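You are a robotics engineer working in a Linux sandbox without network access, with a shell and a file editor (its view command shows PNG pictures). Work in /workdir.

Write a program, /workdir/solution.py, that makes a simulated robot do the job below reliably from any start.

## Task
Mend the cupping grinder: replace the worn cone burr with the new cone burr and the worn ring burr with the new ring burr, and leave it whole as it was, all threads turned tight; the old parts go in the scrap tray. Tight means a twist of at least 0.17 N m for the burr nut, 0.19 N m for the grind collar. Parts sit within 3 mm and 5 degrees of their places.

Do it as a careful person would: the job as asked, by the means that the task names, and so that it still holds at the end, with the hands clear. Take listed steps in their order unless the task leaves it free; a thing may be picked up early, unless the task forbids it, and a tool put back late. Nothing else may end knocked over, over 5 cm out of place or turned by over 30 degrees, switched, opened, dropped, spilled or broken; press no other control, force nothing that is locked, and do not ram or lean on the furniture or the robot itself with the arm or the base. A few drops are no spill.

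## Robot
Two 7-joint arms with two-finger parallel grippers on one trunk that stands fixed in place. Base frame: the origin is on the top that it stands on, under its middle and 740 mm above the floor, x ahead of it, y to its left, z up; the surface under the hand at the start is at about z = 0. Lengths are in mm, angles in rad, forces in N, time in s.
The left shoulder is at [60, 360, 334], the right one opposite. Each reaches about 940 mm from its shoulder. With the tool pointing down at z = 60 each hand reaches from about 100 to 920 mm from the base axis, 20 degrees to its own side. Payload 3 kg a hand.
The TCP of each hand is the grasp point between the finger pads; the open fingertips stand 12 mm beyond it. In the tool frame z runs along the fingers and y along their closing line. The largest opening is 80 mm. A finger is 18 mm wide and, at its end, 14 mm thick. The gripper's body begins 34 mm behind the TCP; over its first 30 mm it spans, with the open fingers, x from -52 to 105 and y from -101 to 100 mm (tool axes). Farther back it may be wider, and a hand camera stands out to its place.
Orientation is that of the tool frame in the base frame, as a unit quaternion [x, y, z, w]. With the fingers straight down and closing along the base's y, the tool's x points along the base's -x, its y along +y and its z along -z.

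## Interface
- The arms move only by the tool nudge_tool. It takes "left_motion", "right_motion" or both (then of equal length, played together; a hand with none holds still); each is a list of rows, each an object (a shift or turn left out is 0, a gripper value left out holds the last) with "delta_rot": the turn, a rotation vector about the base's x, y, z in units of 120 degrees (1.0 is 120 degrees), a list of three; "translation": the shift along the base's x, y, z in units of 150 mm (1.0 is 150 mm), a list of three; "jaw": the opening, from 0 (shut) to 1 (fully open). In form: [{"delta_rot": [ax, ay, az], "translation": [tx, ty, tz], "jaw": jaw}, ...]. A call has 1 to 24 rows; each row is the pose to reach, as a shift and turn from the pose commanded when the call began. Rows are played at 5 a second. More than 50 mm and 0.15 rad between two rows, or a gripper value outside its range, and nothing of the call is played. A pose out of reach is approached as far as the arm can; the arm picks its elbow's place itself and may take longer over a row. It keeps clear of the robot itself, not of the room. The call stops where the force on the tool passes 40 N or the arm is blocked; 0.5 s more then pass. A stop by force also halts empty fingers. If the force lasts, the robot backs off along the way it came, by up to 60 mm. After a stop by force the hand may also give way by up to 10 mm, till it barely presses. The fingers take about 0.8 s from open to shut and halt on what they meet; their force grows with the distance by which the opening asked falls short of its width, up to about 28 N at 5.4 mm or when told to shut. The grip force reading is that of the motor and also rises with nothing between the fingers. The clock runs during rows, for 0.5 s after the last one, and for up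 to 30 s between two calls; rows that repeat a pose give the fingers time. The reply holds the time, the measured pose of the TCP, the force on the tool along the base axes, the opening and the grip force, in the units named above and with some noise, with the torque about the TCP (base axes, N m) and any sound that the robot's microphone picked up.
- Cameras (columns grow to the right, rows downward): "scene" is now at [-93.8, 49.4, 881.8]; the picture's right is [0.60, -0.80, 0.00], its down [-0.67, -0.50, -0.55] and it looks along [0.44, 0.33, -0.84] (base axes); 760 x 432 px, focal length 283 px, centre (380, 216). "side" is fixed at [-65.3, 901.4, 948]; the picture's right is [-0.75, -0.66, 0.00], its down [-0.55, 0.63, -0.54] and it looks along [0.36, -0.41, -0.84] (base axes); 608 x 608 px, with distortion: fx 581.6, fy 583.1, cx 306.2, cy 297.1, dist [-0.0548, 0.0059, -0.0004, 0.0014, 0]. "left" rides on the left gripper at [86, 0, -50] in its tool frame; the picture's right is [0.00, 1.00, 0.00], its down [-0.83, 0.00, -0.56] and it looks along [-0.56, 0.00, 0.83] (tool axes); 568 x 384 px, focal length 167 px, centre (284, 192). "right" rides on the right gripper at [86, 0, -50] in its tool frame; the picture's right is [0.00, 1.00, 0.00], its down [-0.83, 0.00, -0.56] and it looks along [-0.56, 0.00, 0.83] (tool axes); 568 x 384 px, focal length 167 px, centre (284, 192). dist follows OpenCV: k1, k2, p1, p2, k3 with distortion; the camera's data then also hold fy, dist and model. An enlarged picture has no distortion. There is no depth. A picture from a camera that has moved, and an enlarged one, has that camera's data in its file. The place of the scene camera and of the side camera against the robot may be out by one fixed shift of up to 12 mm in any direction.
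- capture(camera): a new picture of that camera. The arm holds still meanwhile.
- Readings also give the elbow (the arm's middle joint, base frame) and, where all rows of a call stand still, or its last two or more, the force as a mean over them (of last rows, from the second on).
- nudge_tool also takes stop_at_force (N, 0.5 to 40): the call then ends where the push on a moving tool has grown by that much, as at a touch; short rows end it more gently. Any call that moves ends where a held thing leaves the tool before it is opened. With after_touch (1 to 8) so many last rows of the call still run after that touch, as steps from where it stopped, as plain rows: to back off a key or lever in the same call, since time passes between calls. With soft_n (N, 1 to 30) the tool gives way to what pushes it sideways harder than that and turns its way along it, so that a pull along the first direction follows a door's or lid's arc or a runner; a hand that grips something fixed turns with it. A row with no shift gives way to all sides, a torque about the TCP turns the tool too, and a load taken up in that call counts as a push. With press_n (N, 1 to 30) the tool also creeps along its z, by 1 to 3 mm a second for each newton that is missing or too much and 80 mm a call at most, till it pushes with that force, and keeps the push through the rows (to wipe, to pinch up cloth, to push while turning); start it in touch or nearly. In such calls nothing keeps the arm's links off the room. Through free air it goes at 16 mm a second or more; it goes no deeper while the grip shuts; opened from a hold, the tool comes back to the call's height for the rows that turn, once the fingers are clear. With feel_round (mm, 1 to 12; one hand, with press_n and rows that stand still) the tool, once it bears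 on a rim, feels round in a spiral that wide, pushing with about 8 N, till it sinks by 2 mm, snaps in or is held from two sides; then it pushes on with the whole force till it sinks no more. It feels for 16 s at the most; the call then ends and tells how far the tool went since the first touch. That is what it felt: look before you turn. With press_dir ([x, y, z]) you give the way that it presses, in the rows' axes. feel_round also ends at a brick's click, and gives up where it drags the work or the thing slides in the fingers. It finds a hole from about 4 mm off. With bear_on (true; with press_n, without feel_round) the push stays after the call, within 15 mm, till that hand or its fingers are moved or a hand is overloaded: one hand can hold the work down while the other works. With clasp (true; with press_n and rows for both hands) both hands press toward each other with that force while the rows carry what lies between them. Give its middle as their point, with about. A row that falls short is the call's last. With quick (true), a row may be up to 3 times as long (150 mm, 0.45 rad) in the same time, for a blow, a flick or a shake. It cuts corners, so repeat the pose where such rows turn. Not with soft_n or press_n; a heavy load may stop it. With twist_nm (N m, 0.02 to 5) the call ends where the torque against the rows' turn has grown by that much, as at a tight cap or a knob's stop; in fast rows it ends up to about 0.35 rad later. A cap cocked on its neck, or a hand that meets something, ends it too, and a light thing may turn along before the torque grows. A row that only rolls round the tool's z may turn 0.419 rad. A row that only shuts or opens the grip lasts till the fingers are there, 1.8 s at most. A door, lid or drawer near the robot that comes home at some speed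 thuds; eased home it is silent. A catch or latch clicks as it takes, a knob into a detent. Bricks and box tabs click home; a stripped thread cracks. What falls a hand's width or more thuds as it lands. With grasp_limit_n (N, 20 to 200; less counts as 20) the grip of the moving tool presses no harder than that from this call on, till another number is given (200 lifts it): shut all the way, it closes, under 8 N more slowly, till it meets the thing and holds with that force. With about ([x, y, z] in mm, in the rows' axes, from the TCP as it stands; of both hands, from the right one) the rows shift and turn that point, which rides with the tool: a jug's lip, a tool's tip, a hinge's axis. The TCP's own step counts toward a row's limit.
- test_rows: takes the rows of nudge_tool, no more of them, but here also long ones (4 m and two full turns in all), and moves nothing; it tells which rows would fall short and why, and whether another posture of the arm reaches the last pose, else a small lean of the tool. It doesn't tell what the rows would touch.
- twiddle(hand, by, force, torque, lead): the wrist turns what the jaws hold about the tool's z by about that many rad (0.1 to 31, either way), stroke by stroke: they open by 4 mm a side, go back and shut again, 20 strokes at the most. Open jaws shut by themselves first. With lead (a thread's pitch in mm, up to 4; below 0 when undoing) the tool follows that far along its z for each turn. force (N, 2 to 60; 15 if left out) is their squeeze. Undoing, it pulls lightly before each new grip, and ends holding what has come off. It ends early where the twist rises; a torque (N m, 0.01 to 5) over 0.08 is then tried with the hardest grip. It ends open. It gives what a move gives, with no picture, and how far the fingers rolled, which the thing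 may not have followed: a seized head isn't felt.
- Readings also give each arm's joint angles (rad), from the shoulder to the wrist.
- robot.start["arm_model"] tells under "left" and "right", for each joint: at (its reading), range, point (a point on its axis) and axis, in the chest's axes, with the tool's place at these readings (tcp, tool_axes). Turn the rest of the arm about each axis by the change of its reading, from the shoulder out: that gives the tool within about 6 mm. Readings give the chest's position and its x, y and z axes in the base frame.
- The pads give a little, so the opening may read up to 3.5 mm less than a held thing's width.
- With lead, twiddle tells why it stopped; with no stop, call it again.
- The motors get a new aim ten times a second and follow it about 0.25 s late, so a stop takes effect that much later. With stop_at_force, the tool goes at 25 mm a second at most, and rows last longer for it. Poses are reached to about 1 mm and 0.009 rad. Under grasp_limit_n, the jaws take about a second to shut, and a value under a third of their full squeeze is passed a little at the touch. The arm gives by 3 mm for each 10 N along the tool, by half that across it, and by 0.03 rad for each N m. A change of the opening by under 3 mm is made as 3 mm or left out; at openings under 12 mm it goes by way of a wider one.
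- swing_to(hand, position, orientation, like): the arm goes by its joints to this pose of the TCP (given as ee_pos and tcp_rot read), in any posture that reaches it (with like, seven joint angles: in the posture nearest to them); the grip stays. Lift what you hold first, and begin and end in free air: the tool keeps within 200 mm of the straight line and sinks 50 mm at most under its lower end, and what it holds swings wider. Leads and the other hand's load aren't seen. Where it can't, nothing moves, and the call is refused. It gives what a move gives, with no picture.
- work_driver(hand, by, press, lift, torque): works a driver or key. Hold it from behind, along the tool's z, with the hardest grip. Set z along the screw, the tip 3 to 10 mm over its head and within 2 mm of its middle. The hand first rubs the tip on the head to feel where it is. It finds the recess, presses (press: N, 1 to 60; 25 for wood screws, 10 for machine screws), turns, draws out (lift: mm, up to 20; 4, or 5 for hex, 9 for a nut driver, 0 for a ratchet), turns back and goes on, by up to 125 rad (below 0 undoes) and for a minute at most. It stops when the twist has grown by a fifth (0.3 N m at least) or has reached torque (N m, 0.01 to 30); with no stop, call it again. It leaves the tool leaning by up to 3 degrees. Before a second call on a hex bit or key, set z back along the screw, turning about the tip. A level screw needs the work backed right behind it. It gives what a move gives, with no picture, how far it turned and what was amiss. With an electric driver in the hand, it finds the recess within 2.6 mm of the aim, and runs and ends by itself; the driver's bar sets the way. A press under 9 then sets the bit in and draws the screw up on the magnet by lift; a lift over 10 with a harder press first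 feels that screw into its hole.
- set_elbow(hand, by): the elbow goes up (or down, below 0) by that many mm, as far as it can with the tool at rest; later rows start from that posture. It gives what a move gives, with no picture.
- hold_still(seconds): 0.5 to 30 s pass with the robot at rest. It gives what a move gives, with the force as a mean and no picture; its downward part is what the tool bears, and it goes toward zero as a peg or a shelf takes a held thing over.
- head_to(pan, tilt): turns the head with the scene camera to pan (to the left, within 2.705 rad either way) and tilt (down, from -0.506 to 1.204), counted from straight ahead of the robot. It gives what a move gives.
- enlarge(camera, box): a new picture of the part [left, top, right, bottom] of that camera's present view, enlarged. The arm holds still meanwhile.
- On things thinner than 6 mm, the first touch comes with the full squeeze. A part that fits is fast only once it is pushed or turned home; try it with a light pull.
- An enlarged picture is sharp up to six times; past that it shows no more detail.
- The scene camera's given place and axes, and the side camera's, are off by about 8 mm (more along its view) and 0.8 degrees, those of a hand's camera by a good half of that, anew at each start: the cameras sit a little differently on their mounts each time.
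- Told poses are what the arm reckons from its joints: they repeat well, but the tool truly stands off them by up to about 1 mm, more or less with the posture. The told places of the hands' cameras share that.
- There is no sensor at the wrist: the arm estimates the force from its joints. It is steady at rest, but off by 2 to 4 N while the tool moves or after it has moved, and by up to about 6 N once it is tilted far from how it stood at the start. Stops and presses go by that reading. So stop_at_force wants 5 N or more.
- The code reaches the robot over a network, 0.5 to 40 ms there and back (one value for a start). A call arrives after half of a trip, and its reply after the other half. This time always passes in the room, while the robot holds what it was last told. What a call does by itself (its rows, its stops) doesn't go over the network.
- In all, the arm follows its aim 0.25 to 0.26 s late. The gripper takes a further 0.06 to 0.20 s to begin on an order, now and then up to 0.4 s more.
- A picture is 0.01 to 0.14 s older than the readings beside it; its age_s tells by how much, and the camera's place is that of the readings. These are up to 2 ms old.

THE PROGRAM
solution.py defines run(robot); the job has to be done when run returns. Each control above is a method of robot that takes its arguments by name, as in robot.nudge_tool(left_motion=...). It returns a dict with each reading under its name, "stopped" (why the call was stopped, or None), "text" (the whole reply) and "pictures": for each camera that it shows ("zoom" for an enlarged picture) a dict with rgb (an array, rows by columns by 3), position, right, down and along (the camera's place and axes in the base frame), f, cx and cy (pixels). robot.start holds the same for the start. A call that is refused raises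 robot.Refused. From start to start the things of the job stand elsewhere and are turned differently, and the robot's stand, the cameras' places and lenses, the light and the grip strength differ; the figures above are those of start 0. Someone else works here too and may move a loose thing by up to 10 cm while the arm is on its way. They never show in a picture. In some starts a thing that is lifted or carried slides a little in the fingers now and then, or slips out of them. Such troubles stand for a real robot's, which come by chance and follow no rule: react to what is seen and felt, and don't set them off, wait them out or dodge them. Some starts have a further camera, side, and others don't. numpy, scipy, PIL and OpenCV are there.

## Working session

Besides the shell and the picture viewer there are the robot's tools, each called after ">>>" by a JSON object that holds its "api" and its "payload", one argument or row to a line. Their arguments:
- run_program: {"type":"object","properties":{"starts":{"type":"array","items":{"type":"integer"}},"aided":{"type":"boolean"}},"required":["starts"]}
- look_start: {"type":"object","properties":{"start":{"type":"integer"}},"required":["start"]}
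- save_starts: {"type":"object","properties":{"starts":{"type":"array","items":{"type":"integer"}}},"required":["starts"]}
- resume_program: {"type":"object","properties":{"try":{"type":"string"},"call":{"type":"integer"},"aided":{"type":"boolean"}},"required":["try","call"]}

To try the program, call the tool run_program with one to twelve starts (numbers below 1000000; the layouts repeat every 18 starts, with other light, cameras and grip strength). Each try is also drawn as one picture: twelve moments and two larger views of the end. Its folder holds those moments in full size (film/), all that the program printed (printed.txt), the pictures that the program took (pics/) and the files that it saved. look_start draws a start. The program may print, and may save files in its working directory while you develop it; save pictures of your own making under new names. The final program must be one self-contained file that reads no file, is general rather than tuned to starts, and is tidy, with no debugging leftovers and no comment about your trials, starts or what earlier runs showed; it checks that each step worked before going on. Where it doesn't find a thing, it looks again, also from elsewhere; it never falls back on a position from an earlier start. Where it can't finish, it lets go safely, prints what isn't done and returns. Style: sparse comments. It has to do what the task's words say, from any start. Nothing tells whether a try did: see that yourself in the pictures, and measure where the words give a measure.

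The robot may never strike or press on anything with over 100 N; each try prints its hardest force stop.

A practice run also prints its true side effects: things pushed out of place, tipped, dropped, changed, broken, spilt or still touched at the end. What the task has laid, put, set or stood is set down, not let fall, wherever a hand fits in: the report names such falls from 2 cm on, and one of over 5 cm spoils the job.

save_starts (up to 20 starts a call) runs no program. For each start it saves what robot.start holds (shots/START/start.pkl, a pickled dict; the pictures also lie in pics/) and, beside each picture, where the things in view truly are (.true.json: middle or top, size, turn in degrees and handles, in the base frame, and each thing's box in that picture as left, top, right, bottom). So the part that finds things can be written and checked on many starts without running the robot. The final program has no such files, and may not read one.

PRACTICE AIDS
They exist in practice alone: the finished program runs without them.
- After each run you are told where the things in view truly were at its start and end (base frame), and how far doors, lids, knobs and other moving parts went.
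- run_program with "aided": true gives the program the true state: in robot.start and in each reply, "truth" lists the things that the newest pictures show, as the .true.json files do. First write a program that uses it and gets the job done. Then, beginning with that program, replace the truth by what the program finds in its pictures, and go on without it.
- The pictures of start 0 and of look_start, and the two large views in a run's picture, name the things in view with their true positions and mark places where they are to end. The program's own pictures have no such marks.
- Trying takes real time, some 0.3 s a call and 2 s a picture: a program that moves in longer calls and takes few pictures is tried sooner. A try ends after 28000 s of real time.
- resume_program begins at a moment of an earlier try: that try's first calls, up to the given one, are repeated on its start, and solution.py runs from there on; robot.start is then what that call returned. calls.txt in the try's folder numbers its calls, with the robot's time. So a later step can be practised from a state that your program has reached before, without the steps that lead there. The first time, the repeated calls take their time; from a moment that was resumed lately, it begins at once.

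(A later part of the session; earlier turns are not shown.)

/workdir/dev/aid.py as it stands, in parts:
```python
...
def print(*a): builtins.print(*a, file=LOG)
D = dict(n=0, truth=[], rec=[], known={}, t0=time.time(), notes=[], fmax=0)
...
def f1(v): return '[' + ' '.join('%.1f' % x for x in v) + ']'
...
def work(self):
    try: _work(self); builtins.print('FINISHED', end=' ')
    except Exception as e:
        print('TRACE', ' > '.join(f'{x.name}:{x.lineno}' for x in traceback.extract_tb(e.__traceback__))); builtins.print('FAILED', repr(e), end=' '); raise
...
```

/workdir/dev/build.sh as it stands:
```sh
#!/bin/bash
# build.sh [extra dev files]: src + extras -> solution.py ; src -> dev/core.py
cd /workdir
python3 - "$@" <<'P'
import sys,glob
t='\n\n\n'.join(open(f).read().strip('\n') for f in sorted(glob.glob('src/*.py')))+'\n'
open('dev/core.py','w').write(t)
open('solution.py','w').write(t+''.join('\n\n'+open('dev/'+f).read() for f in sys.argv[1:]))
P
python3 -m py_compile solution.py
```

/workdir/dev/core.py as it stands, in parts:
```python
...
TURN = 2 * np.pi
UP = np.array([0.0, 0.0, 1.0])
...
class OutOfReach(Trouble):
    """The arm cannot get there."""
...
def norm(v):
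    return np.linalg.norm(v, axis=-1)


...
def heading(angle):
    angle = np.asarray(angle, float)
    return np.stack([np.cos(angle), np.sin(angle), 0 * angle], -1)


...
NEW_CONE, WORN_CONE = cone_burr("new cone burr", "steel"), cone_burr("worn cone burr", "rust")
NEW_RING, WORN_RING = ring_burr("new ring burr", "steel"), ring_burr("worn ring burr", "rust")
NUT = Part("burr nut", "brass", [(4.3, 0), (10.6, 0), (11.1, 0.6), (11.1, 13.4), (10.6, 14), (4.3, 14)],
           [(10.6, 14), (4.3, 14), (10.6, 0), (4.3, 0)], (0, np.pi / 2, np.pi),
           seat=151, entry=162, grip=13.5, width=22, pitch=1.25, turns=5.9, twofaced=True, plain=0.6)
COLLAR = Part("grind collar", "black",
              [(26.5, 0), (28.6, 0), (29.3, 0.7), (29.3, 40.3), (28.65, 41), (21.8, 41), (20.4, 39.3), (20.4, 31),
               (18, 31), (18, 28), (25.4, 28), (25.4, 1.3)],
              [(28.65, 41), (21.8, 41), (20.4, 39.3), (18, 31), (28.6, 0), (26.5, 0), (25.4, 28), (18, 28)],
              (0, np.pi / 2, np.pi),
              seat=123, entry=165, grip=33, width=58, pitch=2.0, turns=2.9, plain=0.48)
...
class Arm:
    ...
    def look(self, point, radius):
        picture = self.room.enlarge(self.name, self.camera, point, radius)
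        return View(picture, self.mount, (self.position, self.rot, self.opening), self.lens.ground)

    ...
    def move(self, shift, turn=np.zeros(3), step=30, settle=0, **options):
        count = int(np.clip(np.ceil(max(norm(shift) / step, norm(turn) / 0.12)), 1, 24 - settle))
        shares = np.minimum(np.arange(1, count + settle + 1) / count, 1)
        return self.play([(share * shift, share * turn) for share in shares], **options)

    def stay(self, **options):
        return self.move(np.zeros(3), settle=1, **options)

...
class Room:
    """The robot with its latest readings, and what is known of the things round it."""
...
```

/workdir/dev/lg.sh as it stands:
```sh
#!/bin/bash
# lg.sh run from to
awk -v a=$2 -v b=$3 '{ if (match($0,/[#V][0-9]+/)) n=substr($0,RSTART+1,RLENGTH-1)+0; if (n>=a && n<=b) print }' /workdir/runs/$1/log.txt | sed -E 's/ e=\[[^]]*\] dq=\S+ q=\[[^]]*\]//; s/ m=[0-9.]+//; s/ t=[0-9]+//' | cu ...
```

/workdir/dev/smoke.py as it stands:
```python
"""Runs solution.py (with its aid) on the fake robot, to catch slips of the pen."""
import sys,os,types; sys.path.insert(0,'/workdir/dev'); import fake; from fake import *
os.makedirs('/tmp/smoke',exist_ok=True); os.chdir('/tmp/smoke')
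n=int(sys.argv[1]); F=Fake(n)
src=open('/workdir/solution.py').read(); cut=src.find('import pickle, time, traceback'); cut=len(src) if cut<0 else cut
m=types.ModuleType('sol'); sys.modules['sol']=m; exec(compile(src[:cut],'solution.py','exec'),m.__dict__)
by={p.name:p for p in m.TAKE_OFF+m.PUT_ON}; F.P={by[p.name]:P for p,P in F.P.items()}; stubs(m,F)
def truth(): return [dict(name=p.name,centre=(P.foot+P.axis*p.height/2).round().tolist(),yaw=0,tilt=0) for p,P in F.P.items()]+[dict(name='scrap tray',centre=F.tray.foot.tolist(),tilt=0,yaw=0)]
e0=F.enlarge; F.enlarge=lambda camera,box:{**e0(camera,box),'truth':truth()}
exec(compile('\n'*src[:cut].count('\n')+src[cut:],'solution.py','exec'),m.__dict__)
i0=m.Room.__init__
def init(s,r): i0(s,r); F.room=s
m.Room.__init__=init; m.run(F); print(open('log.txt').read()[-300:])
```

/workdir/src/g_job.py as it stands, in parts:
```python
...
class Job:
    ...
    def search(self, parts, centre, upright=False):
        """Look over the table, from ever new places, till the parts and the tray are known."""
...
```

```bash
cd /workdir; cat > dev/drop.py <<'P'
import os, re
PLANS = [[(NUT, 6, 16), (WORN_CONE, 6, 25), (NEW_CONE, 4, 12)], [(WORN_RING, 5, 25), (NUT, 8, 20), (NUT, 6, 14)], [(COLLAR, 8, 35), (NUT, 6, 16), (WORN_CONE, 4, 14)]]
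class Enough(Exception): pass
def main(robot):
    m = re.search(r'start(\d+)', os.getcwd()); k = int(m[1]) if m else int(robot.start['pictures']['scene']['rgb'].sum())
    plan = list(PLANS[k % 3]); rng = np.random.default_rng(k); job = Job(robot); room = job.room; check = Job.check_hold; state = dict(climb=True)
    def check_hold(arm):
        check(arm)
        if plan and arm.part is plan[0][0] and norm((arm.position - room.axis)[:2]) < 10:
            part, lo, hi = plan.pop(0); off = rng.uniform(lo, hi) * heading(rng.uniform(0, TURN))
            arm.move(off); arm.stay(opening=arm.opening + 7); arm.stay(); arm.look(room.axis + 140 * UP, 150)
            t = D['known'][part.name]; D['notes'].append(f"#{D['n']} DROP {part.name} off={norm(off):.0f} -> {f1(t['centre'] - room.axis)} tilt={t['tilt']}"); print(D['notes'][-1])
            arm.width = np.inf; raise OutOfReach('dropped')
    job.check_hold = check_hold
    roll = Arm.roll
    def fake_roll(self, angle, pitch=0.0, step=0.41, about=None, **o):
        if about is None: return roll(self, angle, pitch, step, about, **o)
        if state.pop('climb', 0): self.move(3 * UP); self.target = self.target[0] - 3 * UP, self.target[1]; return False
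        raise Enough('DONE')
    Arm.roll = fake_roll
    call0 = Room.call
    def capped(self, c, **a):
        if D['n'] > 600: raise Enough('CAP')
        return call0(self, c, **a)
    Room.call = capped
    try: job.work()
    except Exception as e: pass
    D['notes'] = [n.replace('burr', '').replace('something', '') for n in D['notes'] if 'recover' not in n and 'sank and' not in n]
P
dev/build.sh aid.py drop.py; (cd dev; OMP_NUM_THREADS=1 timeout 300 python3 smoke.py 3 | tail -5 | cut -c1-250)
```

```text
FAILED Enough('DONE') 348 calls, real 47 #60 force; #78 force; #117 DROP grind collar off=10 -> [-10.0 -2.0 210.0] tilt=0; #137 force; #159 force; #222 DROP  nut off=11 -> [11.0 -1.0 194.0] tilt=0; #242 force; #257 DROP worn cone  off=13 -> [-3.0 -13
stop_=7 p=[306.0 50.0 171.0] yaw=-1.91 tilt=0.00 F=[0.0 0.0 0.0] Tz=0.00 o=22.0 g=0 m=0.29 STOP force 
screw_on ['right', 'burr nut', '[306.0 50.0 151.0]'] #348 real=47 cpu=46
TRACE work:1796 > work:1663 > persist:1782 > persist:1656 > g:1770 > install:1630 > g:1770 > screw_on:1530 > fake_roll:1826
```

>>> {"api": "run_program", "payload": {
  "starts": [620000,620001,620002,620003,620004,620005,620006,620007,620008,620009,620010,620011],
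  "aided": true
}}

```text
start 620000: the program ran to its end; ended at 1064 s after 560 calls; force stops 0; side effects: burr nut is still touched; picture: runs/051_start620000/film.png
truly, at the start (base frame, mm): new cone burr middle [303.0, 245.0, 11.0], turned 163.0 degrees; new ring burr middle [204.0, 256.0, 11.0], turned 71.0 degrees; bean hopper middle [306.0, 50.0, 196.0], turned -90.0 degrees; hopper lid middle [306.0, 50.0, 245.0], turned -90.0 degrees; grind collar middle [306.0, 50.0, 144.0], turned -90.0 degrees; scrap tray top [191.0, -250.0, 4.0], turned -124.0 degrees; grinder leaflet middle [508.0, -74.0, 133.0], turned -81.0 degrees
truly, at the end (base frame, mm): new cone burr middle [306.0, 50.0, 140.0], turned 140.0 degrees; new ring burr middle [204.0, 256.0, 11.0], turned 71.0 degrees; bean hopper middle [408.0, 391.0, 42.0], turned 179.0 degrees; hopper lid middle [146.0, 150.0, 14.0], turned -30.0 degrees; burr nut middle [306.0, 50.0, 165.0], turned 168.0 degrees; grind collar middle [364.0, -45.0, 21.0], turned 138.0 degrees; worn cone burr middle [172.0, -278.0, 16.0], turned 150.0 degrees; worn ring burr middle [197.0, -232.0, 15.0], turned -135.0 degrees; scrap tray top [191.0, -250.0, 4.0], turned -124.0 degrees; grinder leaflet middle [508.0, -74.0, 133.0], turned -81.0 degrees; scrap tray middle [191.0, -250.0, 11.0], turned -124.0 degrees
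FAILED Enough('DONE') 560 calls, real 2306 #126 DROP grind collar off=22 -> [57.1 -95.4 21.0] tilt=180; #245 DROP  nut off=12 -> [-68.9 411.6 12.0] tilt=90; #273 DROP worn cone  off=11 -> [-0.9 -0.4 198.0] tilt=0; #536 the  nut has climbed off its thread

start 620001: the program ran to its end; ended at 965 s after 545 calls; force stops 0; side effects: burr nut is still touched; picture: runs/051_start620001/film.png
truly, at the start (base frame, mm): new cone burr middle [235.0, 125.0, 11.0], turned -164.0 degrees; new ring burr middle [402.0, 294.0, 11.0], turned -27.0 degrees; bean hopper middle [356.0, 0.0, 196.0], turned -90.0 degrees; hopper lid middle [356.0, 0.0, 245.0], turned -90.0 degrees; grind collar middle [356.0, 0.0, 144.0], turned -90.0 degrees; scrap tray top [284.0, -196.0, 4.0], turned -91.0 degrees
truly, at the end (base frame, mm): new cone burr middle [356.0, 1.0, 140.0], turned -105.0 degrees; new ring burr middle [402.0, 294.0, 11.0], turned -27.0 degrees; bean hopper middle [417.0, -380.0, 42.0], turned -15.0 degrees; hopper lid middle [537.0, 261.0, 14.0], turned -141.0 degrees; burr nut middle [356.0, 0.0, 165.0], turned 157.0 degrees; grind collar middle [415.0, -201.0, 21.0], turned -14.0 degrees; worn cone burr middle [283.0, -227.0, 15.0], turned 163.0 degrees; worn ring burr middle [295.0, -176.0, 15.0], turned -60.0 degrees; scrap tray top [284.0, -196.0, 4.0], turned -91.0 degrees; grinder leaflet middle [579.0, -66.0, 133.0], turned -85.0 degrees; scrap tray middle [284.0, -196.0, 11.0], turned -91.0 degrees
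FAILED Enough('DONE') 542 calls, real 1968 #219 DROP  nut off=7 -> [20.7 121.1 7.0] tilt=180; #271 DROP worn cone  off=25 -> [81.7 -58.9 11.0] tilt=0; #328 DROP new cone  off=12 -> [-151.3 -53.9 11.0] tilt=105; #414 the  nut slides over its thread, so it is upside down; #518 the  nut has climbed off its thread

start 620002: the program ran to its end; ended at 924 s after 525 calls; force stops 0; side effects: burr nut is still touched; picture: runs/051_start620002/film.png
truly, at the start (base frame, mm): new cone burr middle [365.0, 124.0, 11.0], turned -67.0 degrees; new ring burr middle [230.0, 135.0, 11.0], turned -27.0 degrees; bean hopper middle [356.0, 0.0, 196.0], turned -90.0 degrees; hopper lid middle [356.0, 0.0, 245.0], turned -90.0 degrees; grind collar middle [356.0, 0.0, 144.0], turned -90.0 degrees; scrap tray top [330.0, -184.0, 4.0], turned -67.0 degrees; grinder leaflet middle [579.0, 53.0, 133.0], turned -79.0 degrees
truly, at the end (base frame, mm): new ring burr middle [230.0, 135.0, 11.0], turned -27.0 degrees; bean hopper middle [516.0, -301.0, 42.0], turned -135.0 degrees; hopper lid middle [317.0, 260.0, 14.0], turned -90.0 degrees; burr nut middle [356.0, 0.0, 165.0], turned -76.0 degrees; grind collar middle [156.0, 80.0, 21.0], turned -27.0 degrees; worn cone burr middle [320.0, -155.0, 15.0], turned -105.0 degrees; worn ring burr middle [335.0, -205.0, 26.0], turned 75.0 degrees; scrap tray top [330.0, -184.0, 4.0], turned -67.0 degrees; grinder leaflet middle [580.0, 53.0, 133.0], turned -79.0 degrees; scrap tray middle [330.0, -184.0, 11.0], turned -67.0 degrees
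FAILED Enough('DONE') 524 calls, real 1901 #147 DROP worn ring  off=18 -> [0.1 0.4 201.0] tilt=0; #246 DROP  nut off=18 -> [112.1 -117.6 7.0] tilt=180; #314 DROP  nut off=7 -> [-148.9 -21.6 12.0] tilt=90; #363 the  nut slides over its thread, so it is upside down; #437  slipped from the left hand; #452  slipped from the left hand; #500 the  nut has climbed off its thread

start 620003: the program ran to its end; ended at 1752 s after 603 calls; force stops 0; side effects: burr nut is still touched; picture: runs/051_start620003/film.png
truly, at the start (base frame, mm): new cone burr middle [313.0, 521.0, 11.0], turned 172.0 degrees; new ring burr middle [97.0, 481.0, 11.0], turned -171.0 degrees; bean hopper middle [356.0, 200.0, 196.0], turned -90.0 degrees; hopper lid middle [356.0, 200.0, 245.0], turned -90.0 degrees; grind collar middle [356.0, 200.0, 144.0], turned -90.0 degrees; scrap tray top [414.0, -77.0, 4.0], turned -92.0 degrees; grinder leaflet middle [600.0, 121.0, 133.0], turned -92.0 degrees; scrap tray middle [414.0, -77.0, 11.0], turned -92.0 degrees
truly, at the end (base frame, mm): new cone burr middle [356.0, 200.0, 140.0], turned -83.0 degrees; new ring burr middle [97.0, 481.0, 11.0], turned -171.0 degrees; bean hopper middle [276.0, -119.0, 42.0], turned -90.0 degrees; hopper lid middle [238.0, 0.0, 14.0], turned -60.0 degrees; burr nut middle [328.0, 391.0, 56.0], turned -138.0 degrees; grind collar middle [71.0, -855.0, 30.0], turned 77.0 degrees; worn cone burr middle [410.0, -109.0, 15.0], turned 67.0 degrees; worn ring burr middle [425.0, -55.0, 15.0], turned -60.0 degrees; scrap tray top [414.0, -77.0, 4.0], turned -92.0 degrees; grinder leaflet middle [600.0, 121.0, 133.0], turned -92.0 degrees; white plug middle [256.0, 825.0, 7.0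], turned 0.0 degrees; green plug middle [346.0, 837.0, 7.0], turned 0.0 degrees
FAILED Enough('CAP') 601 calls, real 3519 #126 DROP grind collar off=21 -> [-168.5 -555.7 30.0] tilt=90; #288 not found: grind collar; #498 DROP  nut off=9 -> [-1.5 -1.7 194.0] tilt=0; #525 DROP worn cone  off=7 -> [-28.5 374.3 12.0] tilt=105

start 620004: the program ran to its end; ended at 822 s after 455 calls; force stops 0; side effects: burr nut is still touched; picture: runs/051_start620004/film.png
truly, at the start (base frame, mm): new cone burr middle [414.0, 215.0, 11.0], turned -90.0 degrees; new ring burr middle [186.0, 196.0, 11.0], turned -91.0 degrees; bean hopper middle [356.0, 0.0, 196.0], turned -90.0 degrees; hopper lid middle [356.0, 0.0, 245.0], turned -90.0 degrees; grind collar middle [356.0, 0.0, 144.0], turned -90.0 degrees; scrap tray top [284.0, -248.0, 4.0], turned -128.0 degrees
truly, at the end (base frame, mm): new cone burr middle [356.0, 0.0, 140.0], turned 142.0 degrees; new ring burr middle [186.0, 196.0, 11.0], turned -91.0 degrees; bean hopper middle [397.0, -361.0, 42.0], turned -103.0 degrees; hopper lid middle [176.0, 80.0, 14.0], turned -60.0 degrees; burr nut middle [356.0, 0.0, 165.0], turned -176.0 degrees; grind collar middle [296.0, 160.0, 21.0], turned -166.0 degrees; worn cone burr middle [264.0, -271.0, 15.0], turned 48.0 degrees; worn ring burr middle [298.0, -235.0, 15.0], turned -60.0 degrees; scrap tray top [284.0, -248.0, 4.0], turned -128.0 degrees; grinder leaflet middle [570.0, -87.0, 133.0], turned -96.0 degrees; scrap tray middle [284.0, -248.0, 11.0], turned -128.0 degrees
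FAILED Enough('DONE') 453 calls, real 1738 #219 DROP  nut off=15 -> [-1.5 0.9 194.0] tilt=0; #250 DROP worn cone  off=18 -> [-1.5 -14.1 149.0] tilt=15; #341 DROP new cone  off=8 -> [101.5 -86.1 11.0] tilt=0; #429 the  nut has climbed off its thread

start 620005: the program ran to its end; ended at 1103 s after 619 calls; force stops 0; side effects: burr nut is still touched; picture: runs/051_start620005/film.png
truly, at the start (base frame, mm): new cone burr middle [304.0, 398.0, 11.0], turned 86.0 degrees; new ring burr middle [72.0, 114.0, 11.0], turned -14.0 degrees; bean hopper middle [256.0, 50.0, 196.0], turned -90.0 degrees; hopper lid middle [256.0, 50.0, 245.0], turned -90.0 degrees; grind collar middle [256.0, 50.0, 144.0], turned -90.0 degrees; scrap tray top [137.0, -220.0, 4.0], turned -63.0 degrees; grinder leaflet middle [444.0, 40.0, 133.0], turned -87.0 degrees
truly, at the end (base frame, mm): new cone burr middle [256.0, 50.0, 140.0], turned -46.0 degrees; new ring burr middle [256.0, 190.0, 11.0], turned -74.0 degrees; bean hopper middle [397.0, -310.0, 42.0], turned -46.0 degrees; hopper lid middle [436.0, 391.0, 14.0], turned 176.0 degrees; burr nut middle [256.0, 51.0, 193.0], turned -1.0 degrees; grind collar middle [316.0, 311.0, 21.0], turned -9.0 degrees; worn cone burr middle [148.0, -250.0, 15.0], turned 145.0 degrees; worn ring burr middle [132.0, -200.0, 15.0], turned -62.0 degrees; scrap tray top [137.0, -220.0, 4.0], turned -63.0 degrees; grinder leaflet middle [444.0, 40.0, 133.0], turned -87.0 degrees; scrap tray middle [137.0, -220.0, 11.0], turned -63.0 degrees
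FAILED Enough('CAP') 601 calls, real 2262 #154 DROP worn ring  off=19 -> [36.8 -202.6 11.0] tilt=180; #287 DROP  nut off=20 -> [14.8 114.4 7.0] tilt=0; #388 DROP  nut off=9 -> [-0.2 0.4 193.0] tilt=0; #483  slipped from the right hand; #510 the  nut slides over its thread, so it is upside down

start 620006: the program ran to its end; ended at 1075 s after 492 calls; force stops 0; side effects: worn cone was dropped, not set down; picture: runs/051_start620006/film.png
truly, at the start (base frame, mm): new cone burr middle [319.0, 269.0, 11.0], turned -146.0 degrees; new ring burr middle [256.0, 200.0, 11.0], turned 100.0 degrees; bean hopper middle [356.0, 50.0, 196.0], turned -90.0 degrees; hopper lid middle [356.0, 50.0, 245.0], turned -90.0 degrees; grind collar middle [356.0, 50.0, 144.0], turned -90.0 degrees; scrap tray top [356.0, -227.0, 4.0], turned -53.0 degrees; grinder leaflet middle [584.0, -42.0, 133.0], turned -93.0 degrees
truly, at the end (base frame, mm): new cone burr middle [319.0, 269.0, 11.0], turned -146.0 degrees; new ring burr middle [256.0, 200.0, 11.0], turned 100.0 degrees; bean hopper middle [176.0, -30.0, 42.0], turned 31.0 degrees; hopper lid middle [155.0, 110.0, 14.0], turned -60.0 degrees; burr nut middle [377.0, -143.0, 7.0], turned -23.0 degrees; grind collar middle [414.0, 231.0, 21.0], turned -156.0 degrees; worn cone burr middle [158.0, 310.0, 12.0], turned -34.0 degrees; worn ring burr middle [342.0, -214.0, 15.0], turned -90.0 degrees; scrap tray top [356.0, -227.0, 4.0], turned -53.0 degrees; white plug middle [256.0, 675.0, 7.0], turned 0.0 degrees; blue plug middle [166.0, 701.0, 7.0], turned 0.0 degrees; yellow plug middle [211.0, 699.0, 7.0], turned 0.0 degrees; red plug middle [301.0, 689.0, 7.0], turned 0.0 degrees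; green plug middle [346.0, 687.0, 7.0], turned 0.0 degrees
FAILED Trouble('the worn cone burr cannot be gripped') 489 calls, real 2348 #118 DROP grind collar off=11 -> [-9.4 -8.1 156.0] tilt=32; #235 DROP  nut off=11 -> [0.6 -1.1 195.0] tilt=0; #262 DROP worn cone  off=11 -> [-0.4 -0.1 198.0] tilt=0; #311 the worn cone  cannot be gripped; #351 the worn cone  cannot be gripped; #386 the worn cone  cannot be gripped; #421 the worn cone  cannot be gripped; #455 the worn cone  cannot be gripped; #489 the worn cone  cannot be gripped

start 620007: the program ran to its end; ended at 758 s after 387 calls; force stops 0; side effects: none; picture: runs/051_start620007/film.png
truly, at the start (base frame, mm): new cone burr middle [238.0, 259.0, 11.0], turned 115.0 degrees; new ring burr middle [215.0, 436.0, 11.0], turned 36.0 degrees; bean hopper middle [356.0, 100.0, 196.0], turned -90.0 degrees; hopper lid middle [356.0, 100.0, 245.0], turned -90.0 degrees; grind collar middle [356.0, 100.0, 144.0], turned -90.0 degrees; scrap tray top [288.0, -199.0, 4.0], turned -98.0 degrees; grinder leaflet middle [587.0, -20.0, 133.0], turned -94.0 degrees
truly, at the end (base frame, mm): new cone burr middle [132.0, 310.0, 11.0], turned -54.0 degrees; new ring burr middle [215.0, 436.0, 11.0], turned 36.0 degrees; bean hopper middle [196.0, -41.0, 42.0], turned -74.0 degrees; hopper lid middle [416.0, 299.0, 14.0], turned -120.0 degrees; burr nut middle [372.0, 555.0, 10.0], turned -91.0 degrees; grind collar middle [376.0, -59.0, 21.0], turned -27.0 degrees; worn cone burr middle [282.0, -229.0, 15.0], turned 110.0 degrees; worn ring burr middle [289.0, -179.0, 15.0], turned -165.0 degrees; scrap tray top [288.0, -199.0, 4.0], turned -98.0 degrees
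FAILED OutOfReach('the left arm cannot get there') 385 calls, real 1868 #219 DROP  nut off=15 -> [8.8 344.0 12.0] tilt=90; #261 DROP worn cone  off=13 -> [-0.2 -0.0 198.0] tilt=0; #328 DROP new cone  off=7 -> [-223.2 210.0 11.0] tilt=105

start 620008: the program ran to its end; ended at 1172 s after 601 calls; force stops 0; side effects: burr nut is still touched; picture: runs/051_start620008/film.png
truly, at the start (base frame, mm): new cone burr middle [50.0, 661.0, 11.0], turned -1.0 degrees; new ring burr middle [374.0, 550.0, 11.0], turned -20.0 degrees; bean hopper middle [306.0, 350.0, 196.0], turned -90.0 degrees; hopper lid middle [306.0, 350.0, 245.0], turned -90.0 degrees; grind collar middle [306.0, 350.0, 144.0], turned -90.0 degrees; scrap tray top [249.0, 144.0, 4.0], turned -101.0 degrees
truly, at the end (base frame, mm): new cone burr middle [306.0, 350.0, 140.0], turned -41.0 degrees; new ring burr middle [374.0, 550.0, 11.0], turned -20.0 degrees; bean hopper middle [187.0, -9.0, 42.0], turned 14.0 degrees; hopper lid middle [346.0, -29.0, 14.0], turned 165.0 degrees; burr nut middle [485.0, -41.0, 47.0], turned -142.0 degrees; grind collar middle [145.0, 150.0, 21.0], turned -81.0 degrees; worn cone burr middle [244.0, 115.0, 15.0], turned -135.0 degrees; worn ring burr middle [251.0, 169.0, 26.0], turned -136.0 degrees; scrap tray top [249.0, 144.0, 4.0], turned -101.0 degrees; thumb nut middle [376.0, -160.0, 7.0], turned -90.0 degrees; yellow grading screen middle [409.0, -275.0, 16.0], turned -90.0 degrees; screen lid middle [246.0, -140.0, 12.0], turned -90.0 degrees; grinder leaflet middle [512.0, 256.0, 133.0], turned -99.0 degrees; scrap tray middle [249.0, 144.0, 11.0], turned -101.0 degrees; blue grading screen middle [244.0, -275.0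, 16.0], turned -90.0 degrees; clamp bar middle [431.0, -460.0, 7.0], turned -90.0 degrees
FAILED Enough('CAP') 601 calls, real 2324 #168 DROP worn ring  off=9 -> [10.6 6.3 158.0] tilt=65; #261 DROP  nut off=18 -> [-0.4 -1.7 195.0] tilt=0; #521 DROP  nut off=9 -> [127.6 143.3 7.0] tilt=180; #578 the  nut slides over its thread, so it is upside down

start 620009: the program ran to its end; ended at 1590 s after 370 calls; force stops 0; side effects: burr collar on the floor; picture: runs/051_start620009/film.png
truly, at the start (base frame, mm): new cone burr middle [96.0, 157.0, 11.0], turned 14.0 degrees; new ring burr middle [252.0, 314.0, 11.0], turned -56.0 degrees; bean hopper middle [306.0, 150.0, 196.0], turned -90.0 degrees; hopper lid middle [306.0, 150.0, 245.0], turned -90.0 degrees; grind collar middle [306.0, 150.0, 144.0], turned -90.0 degrees; scrap tray top [247.0, -154.0, 4.0], turned -111.0 degrees; grinder leaflet middle [534.0, 78.0, 133.0], turned -106.0 degrees
truly, at the end (base frame, mm): new cone burr middle [95.0, 157.0, 11.0], turned 14.0 degrees; new ring burr middle [252.0, 314.0, 11.0], turned -56.0 degrees; bean hopper middle [407.0, -230.0, 42.0], turned -30.0 degrees; hopper lid middle [306.0, -11.0, 14.0], turned -105.0 degrees; grind collar middle [670.0, 3579.0, -710.0], turned -60.0 degrees; scrap tray top [247.0, -154.0, 4.0], turned -111.0 degrees
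FAILED Trouble('not found: bean hopper') 365 calls, real 5391 #134 DROP grind collar off=30 -> [-233.3 -39.8 30.0] tilt=90; #316 not found: grind collar; #342 not found: bean hopper; #365 not found: bean hopper

start 620010: the program ran to its end; ended at 1192 s after 602 calls; force stops 0; side effects: burr nut on the floor; picture: runs/051_start620010/film.png
truly, at the start (base frame, mm): new cone burr middle [181.0, 697.0, 11.0], turned -49.0 degrees; new ring burr middle [368.0, 564.0, 11.0], turned 19.0 degrees; bean hopper middle [356.0, 400.0, 196.0], turned -90.0 degrees; hopper lid middle [356.0, 400.0, 245.0], turned -90.0 degrees; grind collar middle [356.0, 400.0, 144.0], turned -90.0 degrees; scrap tray top [320.0, 207.0, 4.0], turned -73.0 degrees; grinder leaflet middle [616.0, 431.0, 133.0], turned -98.0 degrees
truly, at the end (base frame, mm): new cone burr middle [181.0, 697.0, 11.0], turned -49.0 degrees; new ring burr middle [368.0, 564.0, 11.0], turned 19.0 degrees; bean hopper middle [256.0, 21.0, 42.0], turned -75.0 degrees; hopper lid middle [495.0, 101.0, 14.0], turned 135.0 degrees; grind collar middle [436.0, 201.0, 21.0], turned 82.0 degrees; worn cone burr middle [356.0, 400.0, 140.0], turned -90.0 degrees; worn ring burr middle [305.0, 226.0, 15.0], turned 90.0 degrees; scrap tray top [320.0, 207.0, 4.0], turned -73.0 degrees
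FAILED Enough('CAP') 601 calls, real 2474 #268 DROP  nut off=14 -> [-1.3 -0.9 195.0] tilt=0; #385 not found:  nut

start 620011: the program ran to its end; ended at 437 s after 191 calls; force stops 0; side effects: worn ring was dropped, not set down; picture: runs/051_start620011/film.png
truly, at the start (base frame, mm): new cone burr middle [297.0, 242.0, 11.0], turned 117.0 degrees; new ring burr middle [221.0, 179.0, 11.0], turned -25.0 degrees; bean hopper middle [306.0, 50.0, 196.0], turned -90.0 degrees; hopper lid middle [306.0, 50.0, 245.0], turned -90.0 degrees; grind collar middle [306.0, 50.0, 144.0], turned -90.0 degrees; scrap tray top [237.0, -217.0, 4.0], turned -59.0 degrees; grinder leaflet middle [522.0, 153.0, 133.0], turned -100.0 degrees
truly, at the end (base frame, mm): new cone burr middle [297.0, 242.0, 11.0], turned 117.0 degrees; new ring burr middle [221.0, 179.0, 11.0], turned -25.0 degrees; bean hopper middle [427.0, -330.0, 42.0], turned -28.0 degrees; hopper lid middle [407.0, -170.0, 14.0], turned -165.0 degrees; burr nut middle [306.0, 50.0, 158.0], turned -90.0 degrees; grind collar middle [146.0, 110.0, 21.0], turned 9.0 degrees; worn cone burr middle [306.0, 50.0, 140.0], turned -90.0 degrees; worn ring burr middle [394.0, 25.0, 22.0], turned -97.0 degrees; scrap tray top [237.0, -217.0, 4.0], turned -59.0 degrees; grinder leaflet middle [527.0, 153.0, 133.0], turned -99.0 degrees; scrap tray middle [237.0, -217.0, 11.0], turned -59.0 degrees
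FAILED OutOfReach('the left arm cannot get there') 191 calls, real 1189 #146 DROP worn ring  off=13 -> [88.3 -24.6 22.0] tilt=90
```

```bash
cd /workdir; dev/lg.sh 051_start620006 270 312 165 | grep -v -E "^  #[0-9]+ . swing" | tail -42
```

```text
search ['', '[347.4 54.9 186.5]'] #272 real=1216 cpu=178
  V275 worn cone burr n=1148 half=18 s=0.45/0.3 got=[336.8 -230.0 13.0] tilt=0 truth=unlisted err=
  V276 worn cone burr n=35 half=18 s=0.27/0.52 got=None truth=unlisted err=
  V275 worn cone burr n=1046 half=18 s=0.38/0.3 got=[424.5 -232.1 10.7] tilt=105 truth=unlisted err=
  V277 worn cone burr n=35 half=18 s=0.00/0.52 got=None truth=unlisted err=
  V275 worn cone burr n=978 half=18 s=0.34/0.3 got=[396.1 -192.7 9.9] tilt=105 truth=unlisted err=
  V278 worn cone burr n=35 half=18 s=0.00/0.52 got=None truth=unlisted err=
  V280 worn cone burr n=187 half=18 s=0.42/0.3 got=[156.8 -78.2 9.6] tilt=105 truth=unlisted err=
  V281 worn cone burr n=35 half=18 s=0.34/0.52 got=None truth=unlisted err=
  V282 worn cone burr n=332 half=18 s=0.68/0.3 got=[159.3 309.5 10.9] tilt=105 truth=[158.0 310.0 12.0] yaw=-34 tilt=105 err=[1.3 -0.5 -1.1]
  V283 worn cone burr n=35 half=18 s=0.64/0.52 got=[159.2 309.4 10.5] tilt=106 truth=[158.0 310.0 12.0] yaw=-34 tilt=105 err=[1.2 -0.6 -1.5]
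confirm ['worn cone burr', ''] #283 real=1310 cpu=199
  V285 worn cone burr n=35 half=18 s=0.67/0.52 got=[159.1 308.5 12.0] tilt=106 truth=[158.0 310.0 12.0] yaw=-34 tilt=105 err=[1.1 -1.5 0.0]
scrap ['worn cone burr'] #285 real=1315 cpu=200
take ['worn cone burr', ''] #285 real=1342 cpu=207
  V287 worn cone burr n=35 half=18 s=0.74/0.47000000000000003 got=[158.1 309.5 12.1] tilt=105 truth=[158.0 310.0 12.0] yaw=-34 tilt=105 err=[0.1 -0.5 0.1]
  #288 l n2 d=[0.0 0.0 0.0] rz=0.00 jaw=43 p=[180.8 274.3 55.4] yaw=-1.01 tilt=0.80 F=[-0.9 -0.2 -0.7] Tz=-0.16 o=43.0 g=0  
  #289 l n1 d=[-11.7 18.0 -19.6] rz=-0.00 p=[175.3 282.5 46.5] yaw=-1.01 tilt=0.80 F=[-2.0 1.0 2.3] Tz=-0.05 o=43.0 g=0  left hand out of reach, approached as far as
  #290 l n1 d=[-6.8 10.2 -11.2] rz=-0.00 p=[174.3 283.7 45.2] yaw=-1.01 tilt=0.80 F=[-1.2 1.0 1.4] Tz=-0.05 o=43.0 g=0  left hand out of reach, approached as far as 
  #291 l n1 d=[4.8 -8.0 9.6] rz=0.00 p=[179.4 275.1 55.0] yaw=-1.01 tilt=0.80 F=[-0.9 -0.6 0.9] Tz=-0.31 o=43.0 g=0  
  V295 worn cone burr n=35 half=18 s=0.81/0.47000000000000003 got=[158.0 309.4 11.2] tilt=106 truth=[158.0 310.0 12.0] yaw=-34 tilt=105 err=[-0.0 -0.6 -0.8]
  #296 l n2 d=[0.0 0.0 0.0] rz=0.00 jaw=45 p=[185.0 309.6 63.4] yaw=-3.11 tilt=0.50 F=[-1.2 0.0 -1.2] Tz=-0.03 o=46.0 g=0  
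  #297 l n1 d=[-13.6 -0.4 -24.5] rz=-0.00 p=[181.5 309.8 58.2] yaw=-3.11 tilt=0.50 F=[-1.7 1.3 0.9] Tz=0.06 o=46.0 g=0  left hand out of reach, approached as far as 
  #298 l n1 d=[-10.3 -0.0 -19.0] rz=0.00 p=[181.7 309.7 58.3] yaw=-3.11 tilt=0.50 F=[-1.8 1.3 1.0] Tz=0.06 o=46.0 g=0  left hand out of reach, approached as far as t
  #299 l n1 d=[2.9 0.5 5.5] rz=0.00 p=[185.3 310.6 64.4] yaw=-3.11 tilt=0.50 F=[-1.5 -0.7 -0.6] Tz=-0.14 o=46.0 g=0  
  V301 worn cone burr n=35 half=18 s=0.79/0.47000000000000003 got=[157.7 309.3 11.3] tilt=106 truth=[158.0 310.0 12.0] yaw=-34 tilt=105 err=[-0.3 -0.7 -0.7]
  #302 l n2 d=[0.0 0.0 0.0] rz=0.00 jaw=45 p=[185.0 309.5 64.3] yaw=-3.11 tilt=0.50 F=[-1.3 -0.2 -0.2] Tz=-0.15 o=46.0 g=0  
  #303 l n1 d=[-13.6 -0.6 -24.6] rz=0.00 p=[182.8 309.5 59.1] yaw=-3.11 tilt=0.50 F=[-1.8 -0.7 -0.2] Tz=-0.08 o=46.0 g=0  left hand out of reach, approached as far a
  #304 l n1 d=[-11.9 0.2 -20.0] rz=0.00 p=[182.8 309.5 59.2] yaw=-3.11 tilt=0.50 F=[-2.0 -0.7 -0.2] Tz=-0.08 o=46.0 g=0  left hand out of reach, approached as far as
  #305 l n1 d=[1.5 0.6 4.5] rz=0.00 p=[183.8 310.7 64.5] yaw=-3.11 tilt=0.50 F=[-1.5 1.0 -0.7] Tz=-0.06 o=46.0 g=0  
  V307 worn cone burr n=35 half=18 s=0.80/0.47000000000000003 got=[157.9 309.3 11.3] tilt=106 truth=[158.0 310.0 12.0] yaw=-34 tilt=105 err=[-0.1 -0.7 -0.7]
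  #308 l n2 d=[0.0 0.0 0.0] rz=0.00 jaw=45 p=[184.8 309.8 64.3] yaw=-3.11 tilt=0.50 F=[-1.5 1.3 -1.2] Tz=-0.01 o=46.0 g=0  
  #309 l n1 d=[-13.2 -0.4 -24.6] rz=-0.00 p=[182.5 309.7 59.1] yaw=-3.11 tilt=0.50 F=[-0.8 0.3 -0.2] Tz=0.13 o=46.0 g=0  left hand out of reach, approached as far as
  #310 l n1 d=[-11.4 0.0 -19.9] rz=0.00 p=[182.5 309.7 59.1] yaw=-3.11 tilt=0.50 F=[-0.8 0.2 -0.2] Tz=0.13 o=46.0 g=0  left hand out of reach, approached as far as t
  #311 l n1 d=[2.0 0.4 4.6] rz=0.00 p=[184.1 309.6 64.7] yaw=-3.11 tilt=0.50 F=[-2.1 0.1 -0.3] Tz=-0.11 o=46.0 g=0  
  TROUBLE the worn cone burr cannot be gripped
recover ['worn cone burr'] #311 real=1490 cpu=233
  #312 l n2 d=[0.0 0.0 0.0] rz=0.00 jaw=55 p=[184.4 309.6 64.4] yaw=-3.11 tilt=0.50 F=[-2.2 0.2 -0.4] Tz=-0.07 o=55.0 g=0  
```

```bash
cd /workdir; dev/lg.sh 051_start620007 329 348 165 | tail -22; echo; dev/lg.sh 051_start620011 146 158 165 | tail -16
```

```text
  V336 new cone burr n=2827 half=24 s=0.39/0.45 got=None truth=[132.0 310.0 11.0] yaw=-54 tilt=105 err=
  #337 r swing p=[354.9 100.1 236.9] yaw=-2.00 tilt=0.00 F=[-0.4 -0.7 1.3] Tz=-0.06 o=33.0 g=0  
  V338 new cone burr n=2827 half=24 s=0.41/0.45 got=None truth=[132.0 310.0 11.0] yaw=-54 tilt=105 err=
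search ['', '[352.5 106.9 186.3]'] #338 real=1477 cpu=217
  #339 r swing p=[388.5 182.9 360.3] yaw=-2.73 tilt=0.00 F=[-0.8 -1.2 1.0] Tz=-0.01 o=33.0 g=0  
  V340 new cone burr n=1323 half=18 s=0.45/0.3 got=[134.9 310.9 13.3] tilt=105 truth=[132.0 310.0 11.0] yaw=-54 tilt=105 err=[2.9 0.9 2.3]
  V341 new cone burr n=35 half=18 s=0.65/0.52 got=[131.2 310.7 10.1] tilt=105 truth=[132.0 310.0 11.0] yaw=-54 tilt=105 err=[-0.8 0.7 -0.9]
confirm ['new cone burr', ''] #341 real=1508 cpu=222
  #342 r swing p=[245.5 199.1 360.3] yaw=2.37 tilt=0.00 F=[0.5 -0.6 1.5] Tz=0.06 o=33.0 g=0  
  V343 new cone burr n=35 half=18 s=0.71/0.52 got=[132.0 311.0 10.8] tilt=104 truth=[132.0 310.0 11.0] yaw=-54 tilt=105 err=[-0.0 1.0 -0.2]
install ['new cone burr'] #343 real=1513 cpu=222
take ['new cone burr', ''] #343 real=1513 cpu=222
  OUT take the left arm cannot get there
  OUT install the left arm cannot get there
recover ['new cone burr'] #343 real=1530 cpu=228
  #344 r n2 d=[0.0 0.0 0.0] rz=0.00 jaw=42 p=[245.9 199.1 360.2] yaw=2.37 tilt=0.00 F=[0.4 -0.6 1.5] Tz=0.06 o=42.1 g=0  
  #345 r n4 d=[-0.2 0.1 50.0] rz=0.00 p=[246.1 199.2 410.7] yaw=2.37 tilt=0.00 F=[0.1 0.1 -0.1] Tz=-0.08 o=42.1 g=0  
search ['', '[122.4 306.2 14.4]'] #345 real=1535 cpu=228
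  V346 new cone burr n=1373 half=18 s=0.54/0.3 got=[134.8 322.7 9.2] tilt=0 truth=[132.0 310.0 11.0] yaw=-54 tilt=105 err=[2.8 12.7 -1.8]
  V347 new cone burr n=35 half=18 s=0.69/0.52 got=[132.0 311.7 9.8] tilt=103 truth=[132.0 310.0 11.0] yaw=-54 tilt=105 err=[-0.0 1.7 -1.2]
confirm ['new cone burr', ''] #347 real=1558 cpu=233
  #348 r swing p=[178.4 21.4 519.9] yaw=2.85 tilt=0.01 F=[-0.1 -0.4 1.4] Tz=-0.09 o=42.1 g=0  

  OUT take dropped
  OUT scrap dropped
recover ['worn ring burr'] #146 real=368 cpu=35
  #147 r n2 d=[0.0 0.0 0.0] rz=0.00 jaw=60 p=[318.0 47.5 214.1] yaw=1.83 tilt=0.00 F=[1.2 0.4 0.3] Tz=-0.15 o=59.5 g=0  
  #148 r n4 d=[0.0 -0.1 50.0] rz=0.00 p=[317.7 46.5 264.9] yaw=1.83 tilt=0.00 F=[0.0 0.6 -0.1] Tz=-0.17 o=59.5 g=0  
search_grinder ['worn ring burr', ''] #148 real=370 cpu=35
  #149 r swing p=[306.1 49.6 239.6] yaw=-0.00 tilt=0.00 F=[0.4 0.8 -0.2] Tz=-0.01 o=59.5 g=0  
  V150 worn ring burr n=3084 half=24 s=0.36/0.45 got=None truth=[394.0 25.0 22.0] yaw=-97 tilt=90 err=
  #151 r swing p=[305.8 49.6 239.5] yaw=1.60 tilt=0.00 F=[-0.3 0.3 -0.4] Tz=-0.01 o=59.5 g=0  
  V152 worn ring burr n=3084 half=24 s=0.36/0.45 got=None truth=[394.0 25.0 22.0] yaw=-97 tilt=90 err=
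  #153 r swing p=[306.0 49.6 239.3] yaw=3.10 tilt=0.00 F=[-0.5 0.3 -0.3] Tz=-0.08 o=59.5 g=0  
  #155 r swing p=[305.7 49.8 239.2] yaw=-2.00 tilt=0.00 F=[0.6 0.0 -1.0] Tz=-0.11 o=59.5 g=0  
  V156 worn ring burr n=3084 half=24 s=0.33/0.45 got=None truth=[394.0 25.0 22.0] yaw=-97 tilt=90 err=
search ['', '[318.0 47.5 190.3]'] #156 real=609 cpu=95
  #157 r swing p=[313.6 20.5 360.0] yaw=-2.74 tilt=0.00 F=[0.9 0.9 -1.2] Tz=-0.18 o=59.5 g=0  
  V158 worn ring burr n=1640 half=18 s=0.52/0.3 got=[394.1 30.4 22.0] tilt=90 truth=[394.0 25.0 22.0] yaw=-97 tilt=90 err=[0.1 5.4 0.0]
```

```bash
cd /workdir; dev/build.sh; diff old/final_candidate_1.py solution.py; grep -n -i -E "truth|pickle|open\(|imwrite|start [0-9]|trial" solution.py; cp solution.py old/final_candidate_2.py; md5sum solution.py
```

```text
735c735,740
<         self.move(np.zeros(3), settle=1, **options)
---
>         return self.move(np.zeros(3), settle=1, **options)
> 
>     def shut(self):
>         """Close the fingers, and once more if a jolt halts them."""
>         if self.stay(opening=0):
>             self.stay(opening=0)
997,998c1002,1003
<         solids = [solid(self.axis, (0, 0, 102), disc=37, ball=14), solid(self.axis, (72, 58, 10)),
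<                   solid(self.axis + [-65, 0, 65], (25, 16, 35))]
---
>         solids = [solid(self.axis, (0, 0, 102), disc=37, ball=14), solid(self.axis + [-10.5, 0, 0], (74.5, 64, 10)),
>                   solid(self.axis + [-60, 0, 67], (24, 15, 33))]
1114c1119
<             stances += product(np.delete(yaws, [0, 12]), LEANS[:5])
---
>             stances += product(np.delete(yaws, [0, 12]), LEANS)
1271,1272c1276,1277
<         heights = np.arange(part.seat - 6, part.entry + 4, 5)
<         poses = [pose for z in heights for pose in part.resting(at_height(room.axis, z), (0, 0.25, 0.5, 0.8, 1.2, 1.57))]
---
>         heights = np.arange(part.seat - 16, part.entry + 4, 5)
>         poses = [pose for z in heights for pose in part.resting(at_height(room.axis, z), np.linspace(0, 1.57, 9))]
1277c1282,1283
<                 seen = find_part(arm.look(at_height(room.axis, part.entry), part.size + 35), part, poses, 24, need)
---
>                 view = arm.look(at_height(room.axis, part.entry), part.size + 35)
>                 seen = find_part(view, part, poses + earlier, 24, need)
1395c1401
<                     arm.stay(opening=0)
---
>                     arm.shut()
1441c1447
<         arm.stay(opening=0)
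---
>         arm.shut()
1524a1531,1534
>             if arm.position[2] > arm.target[0][2] + 2.5:
>                 arm.part = part
>                 del self.room.poses[part]
>                 raise Trouble(f"the {part.name} has climbed off its thread")
866093cb872ce7bae2870ab0d76191b1  solution.py
```

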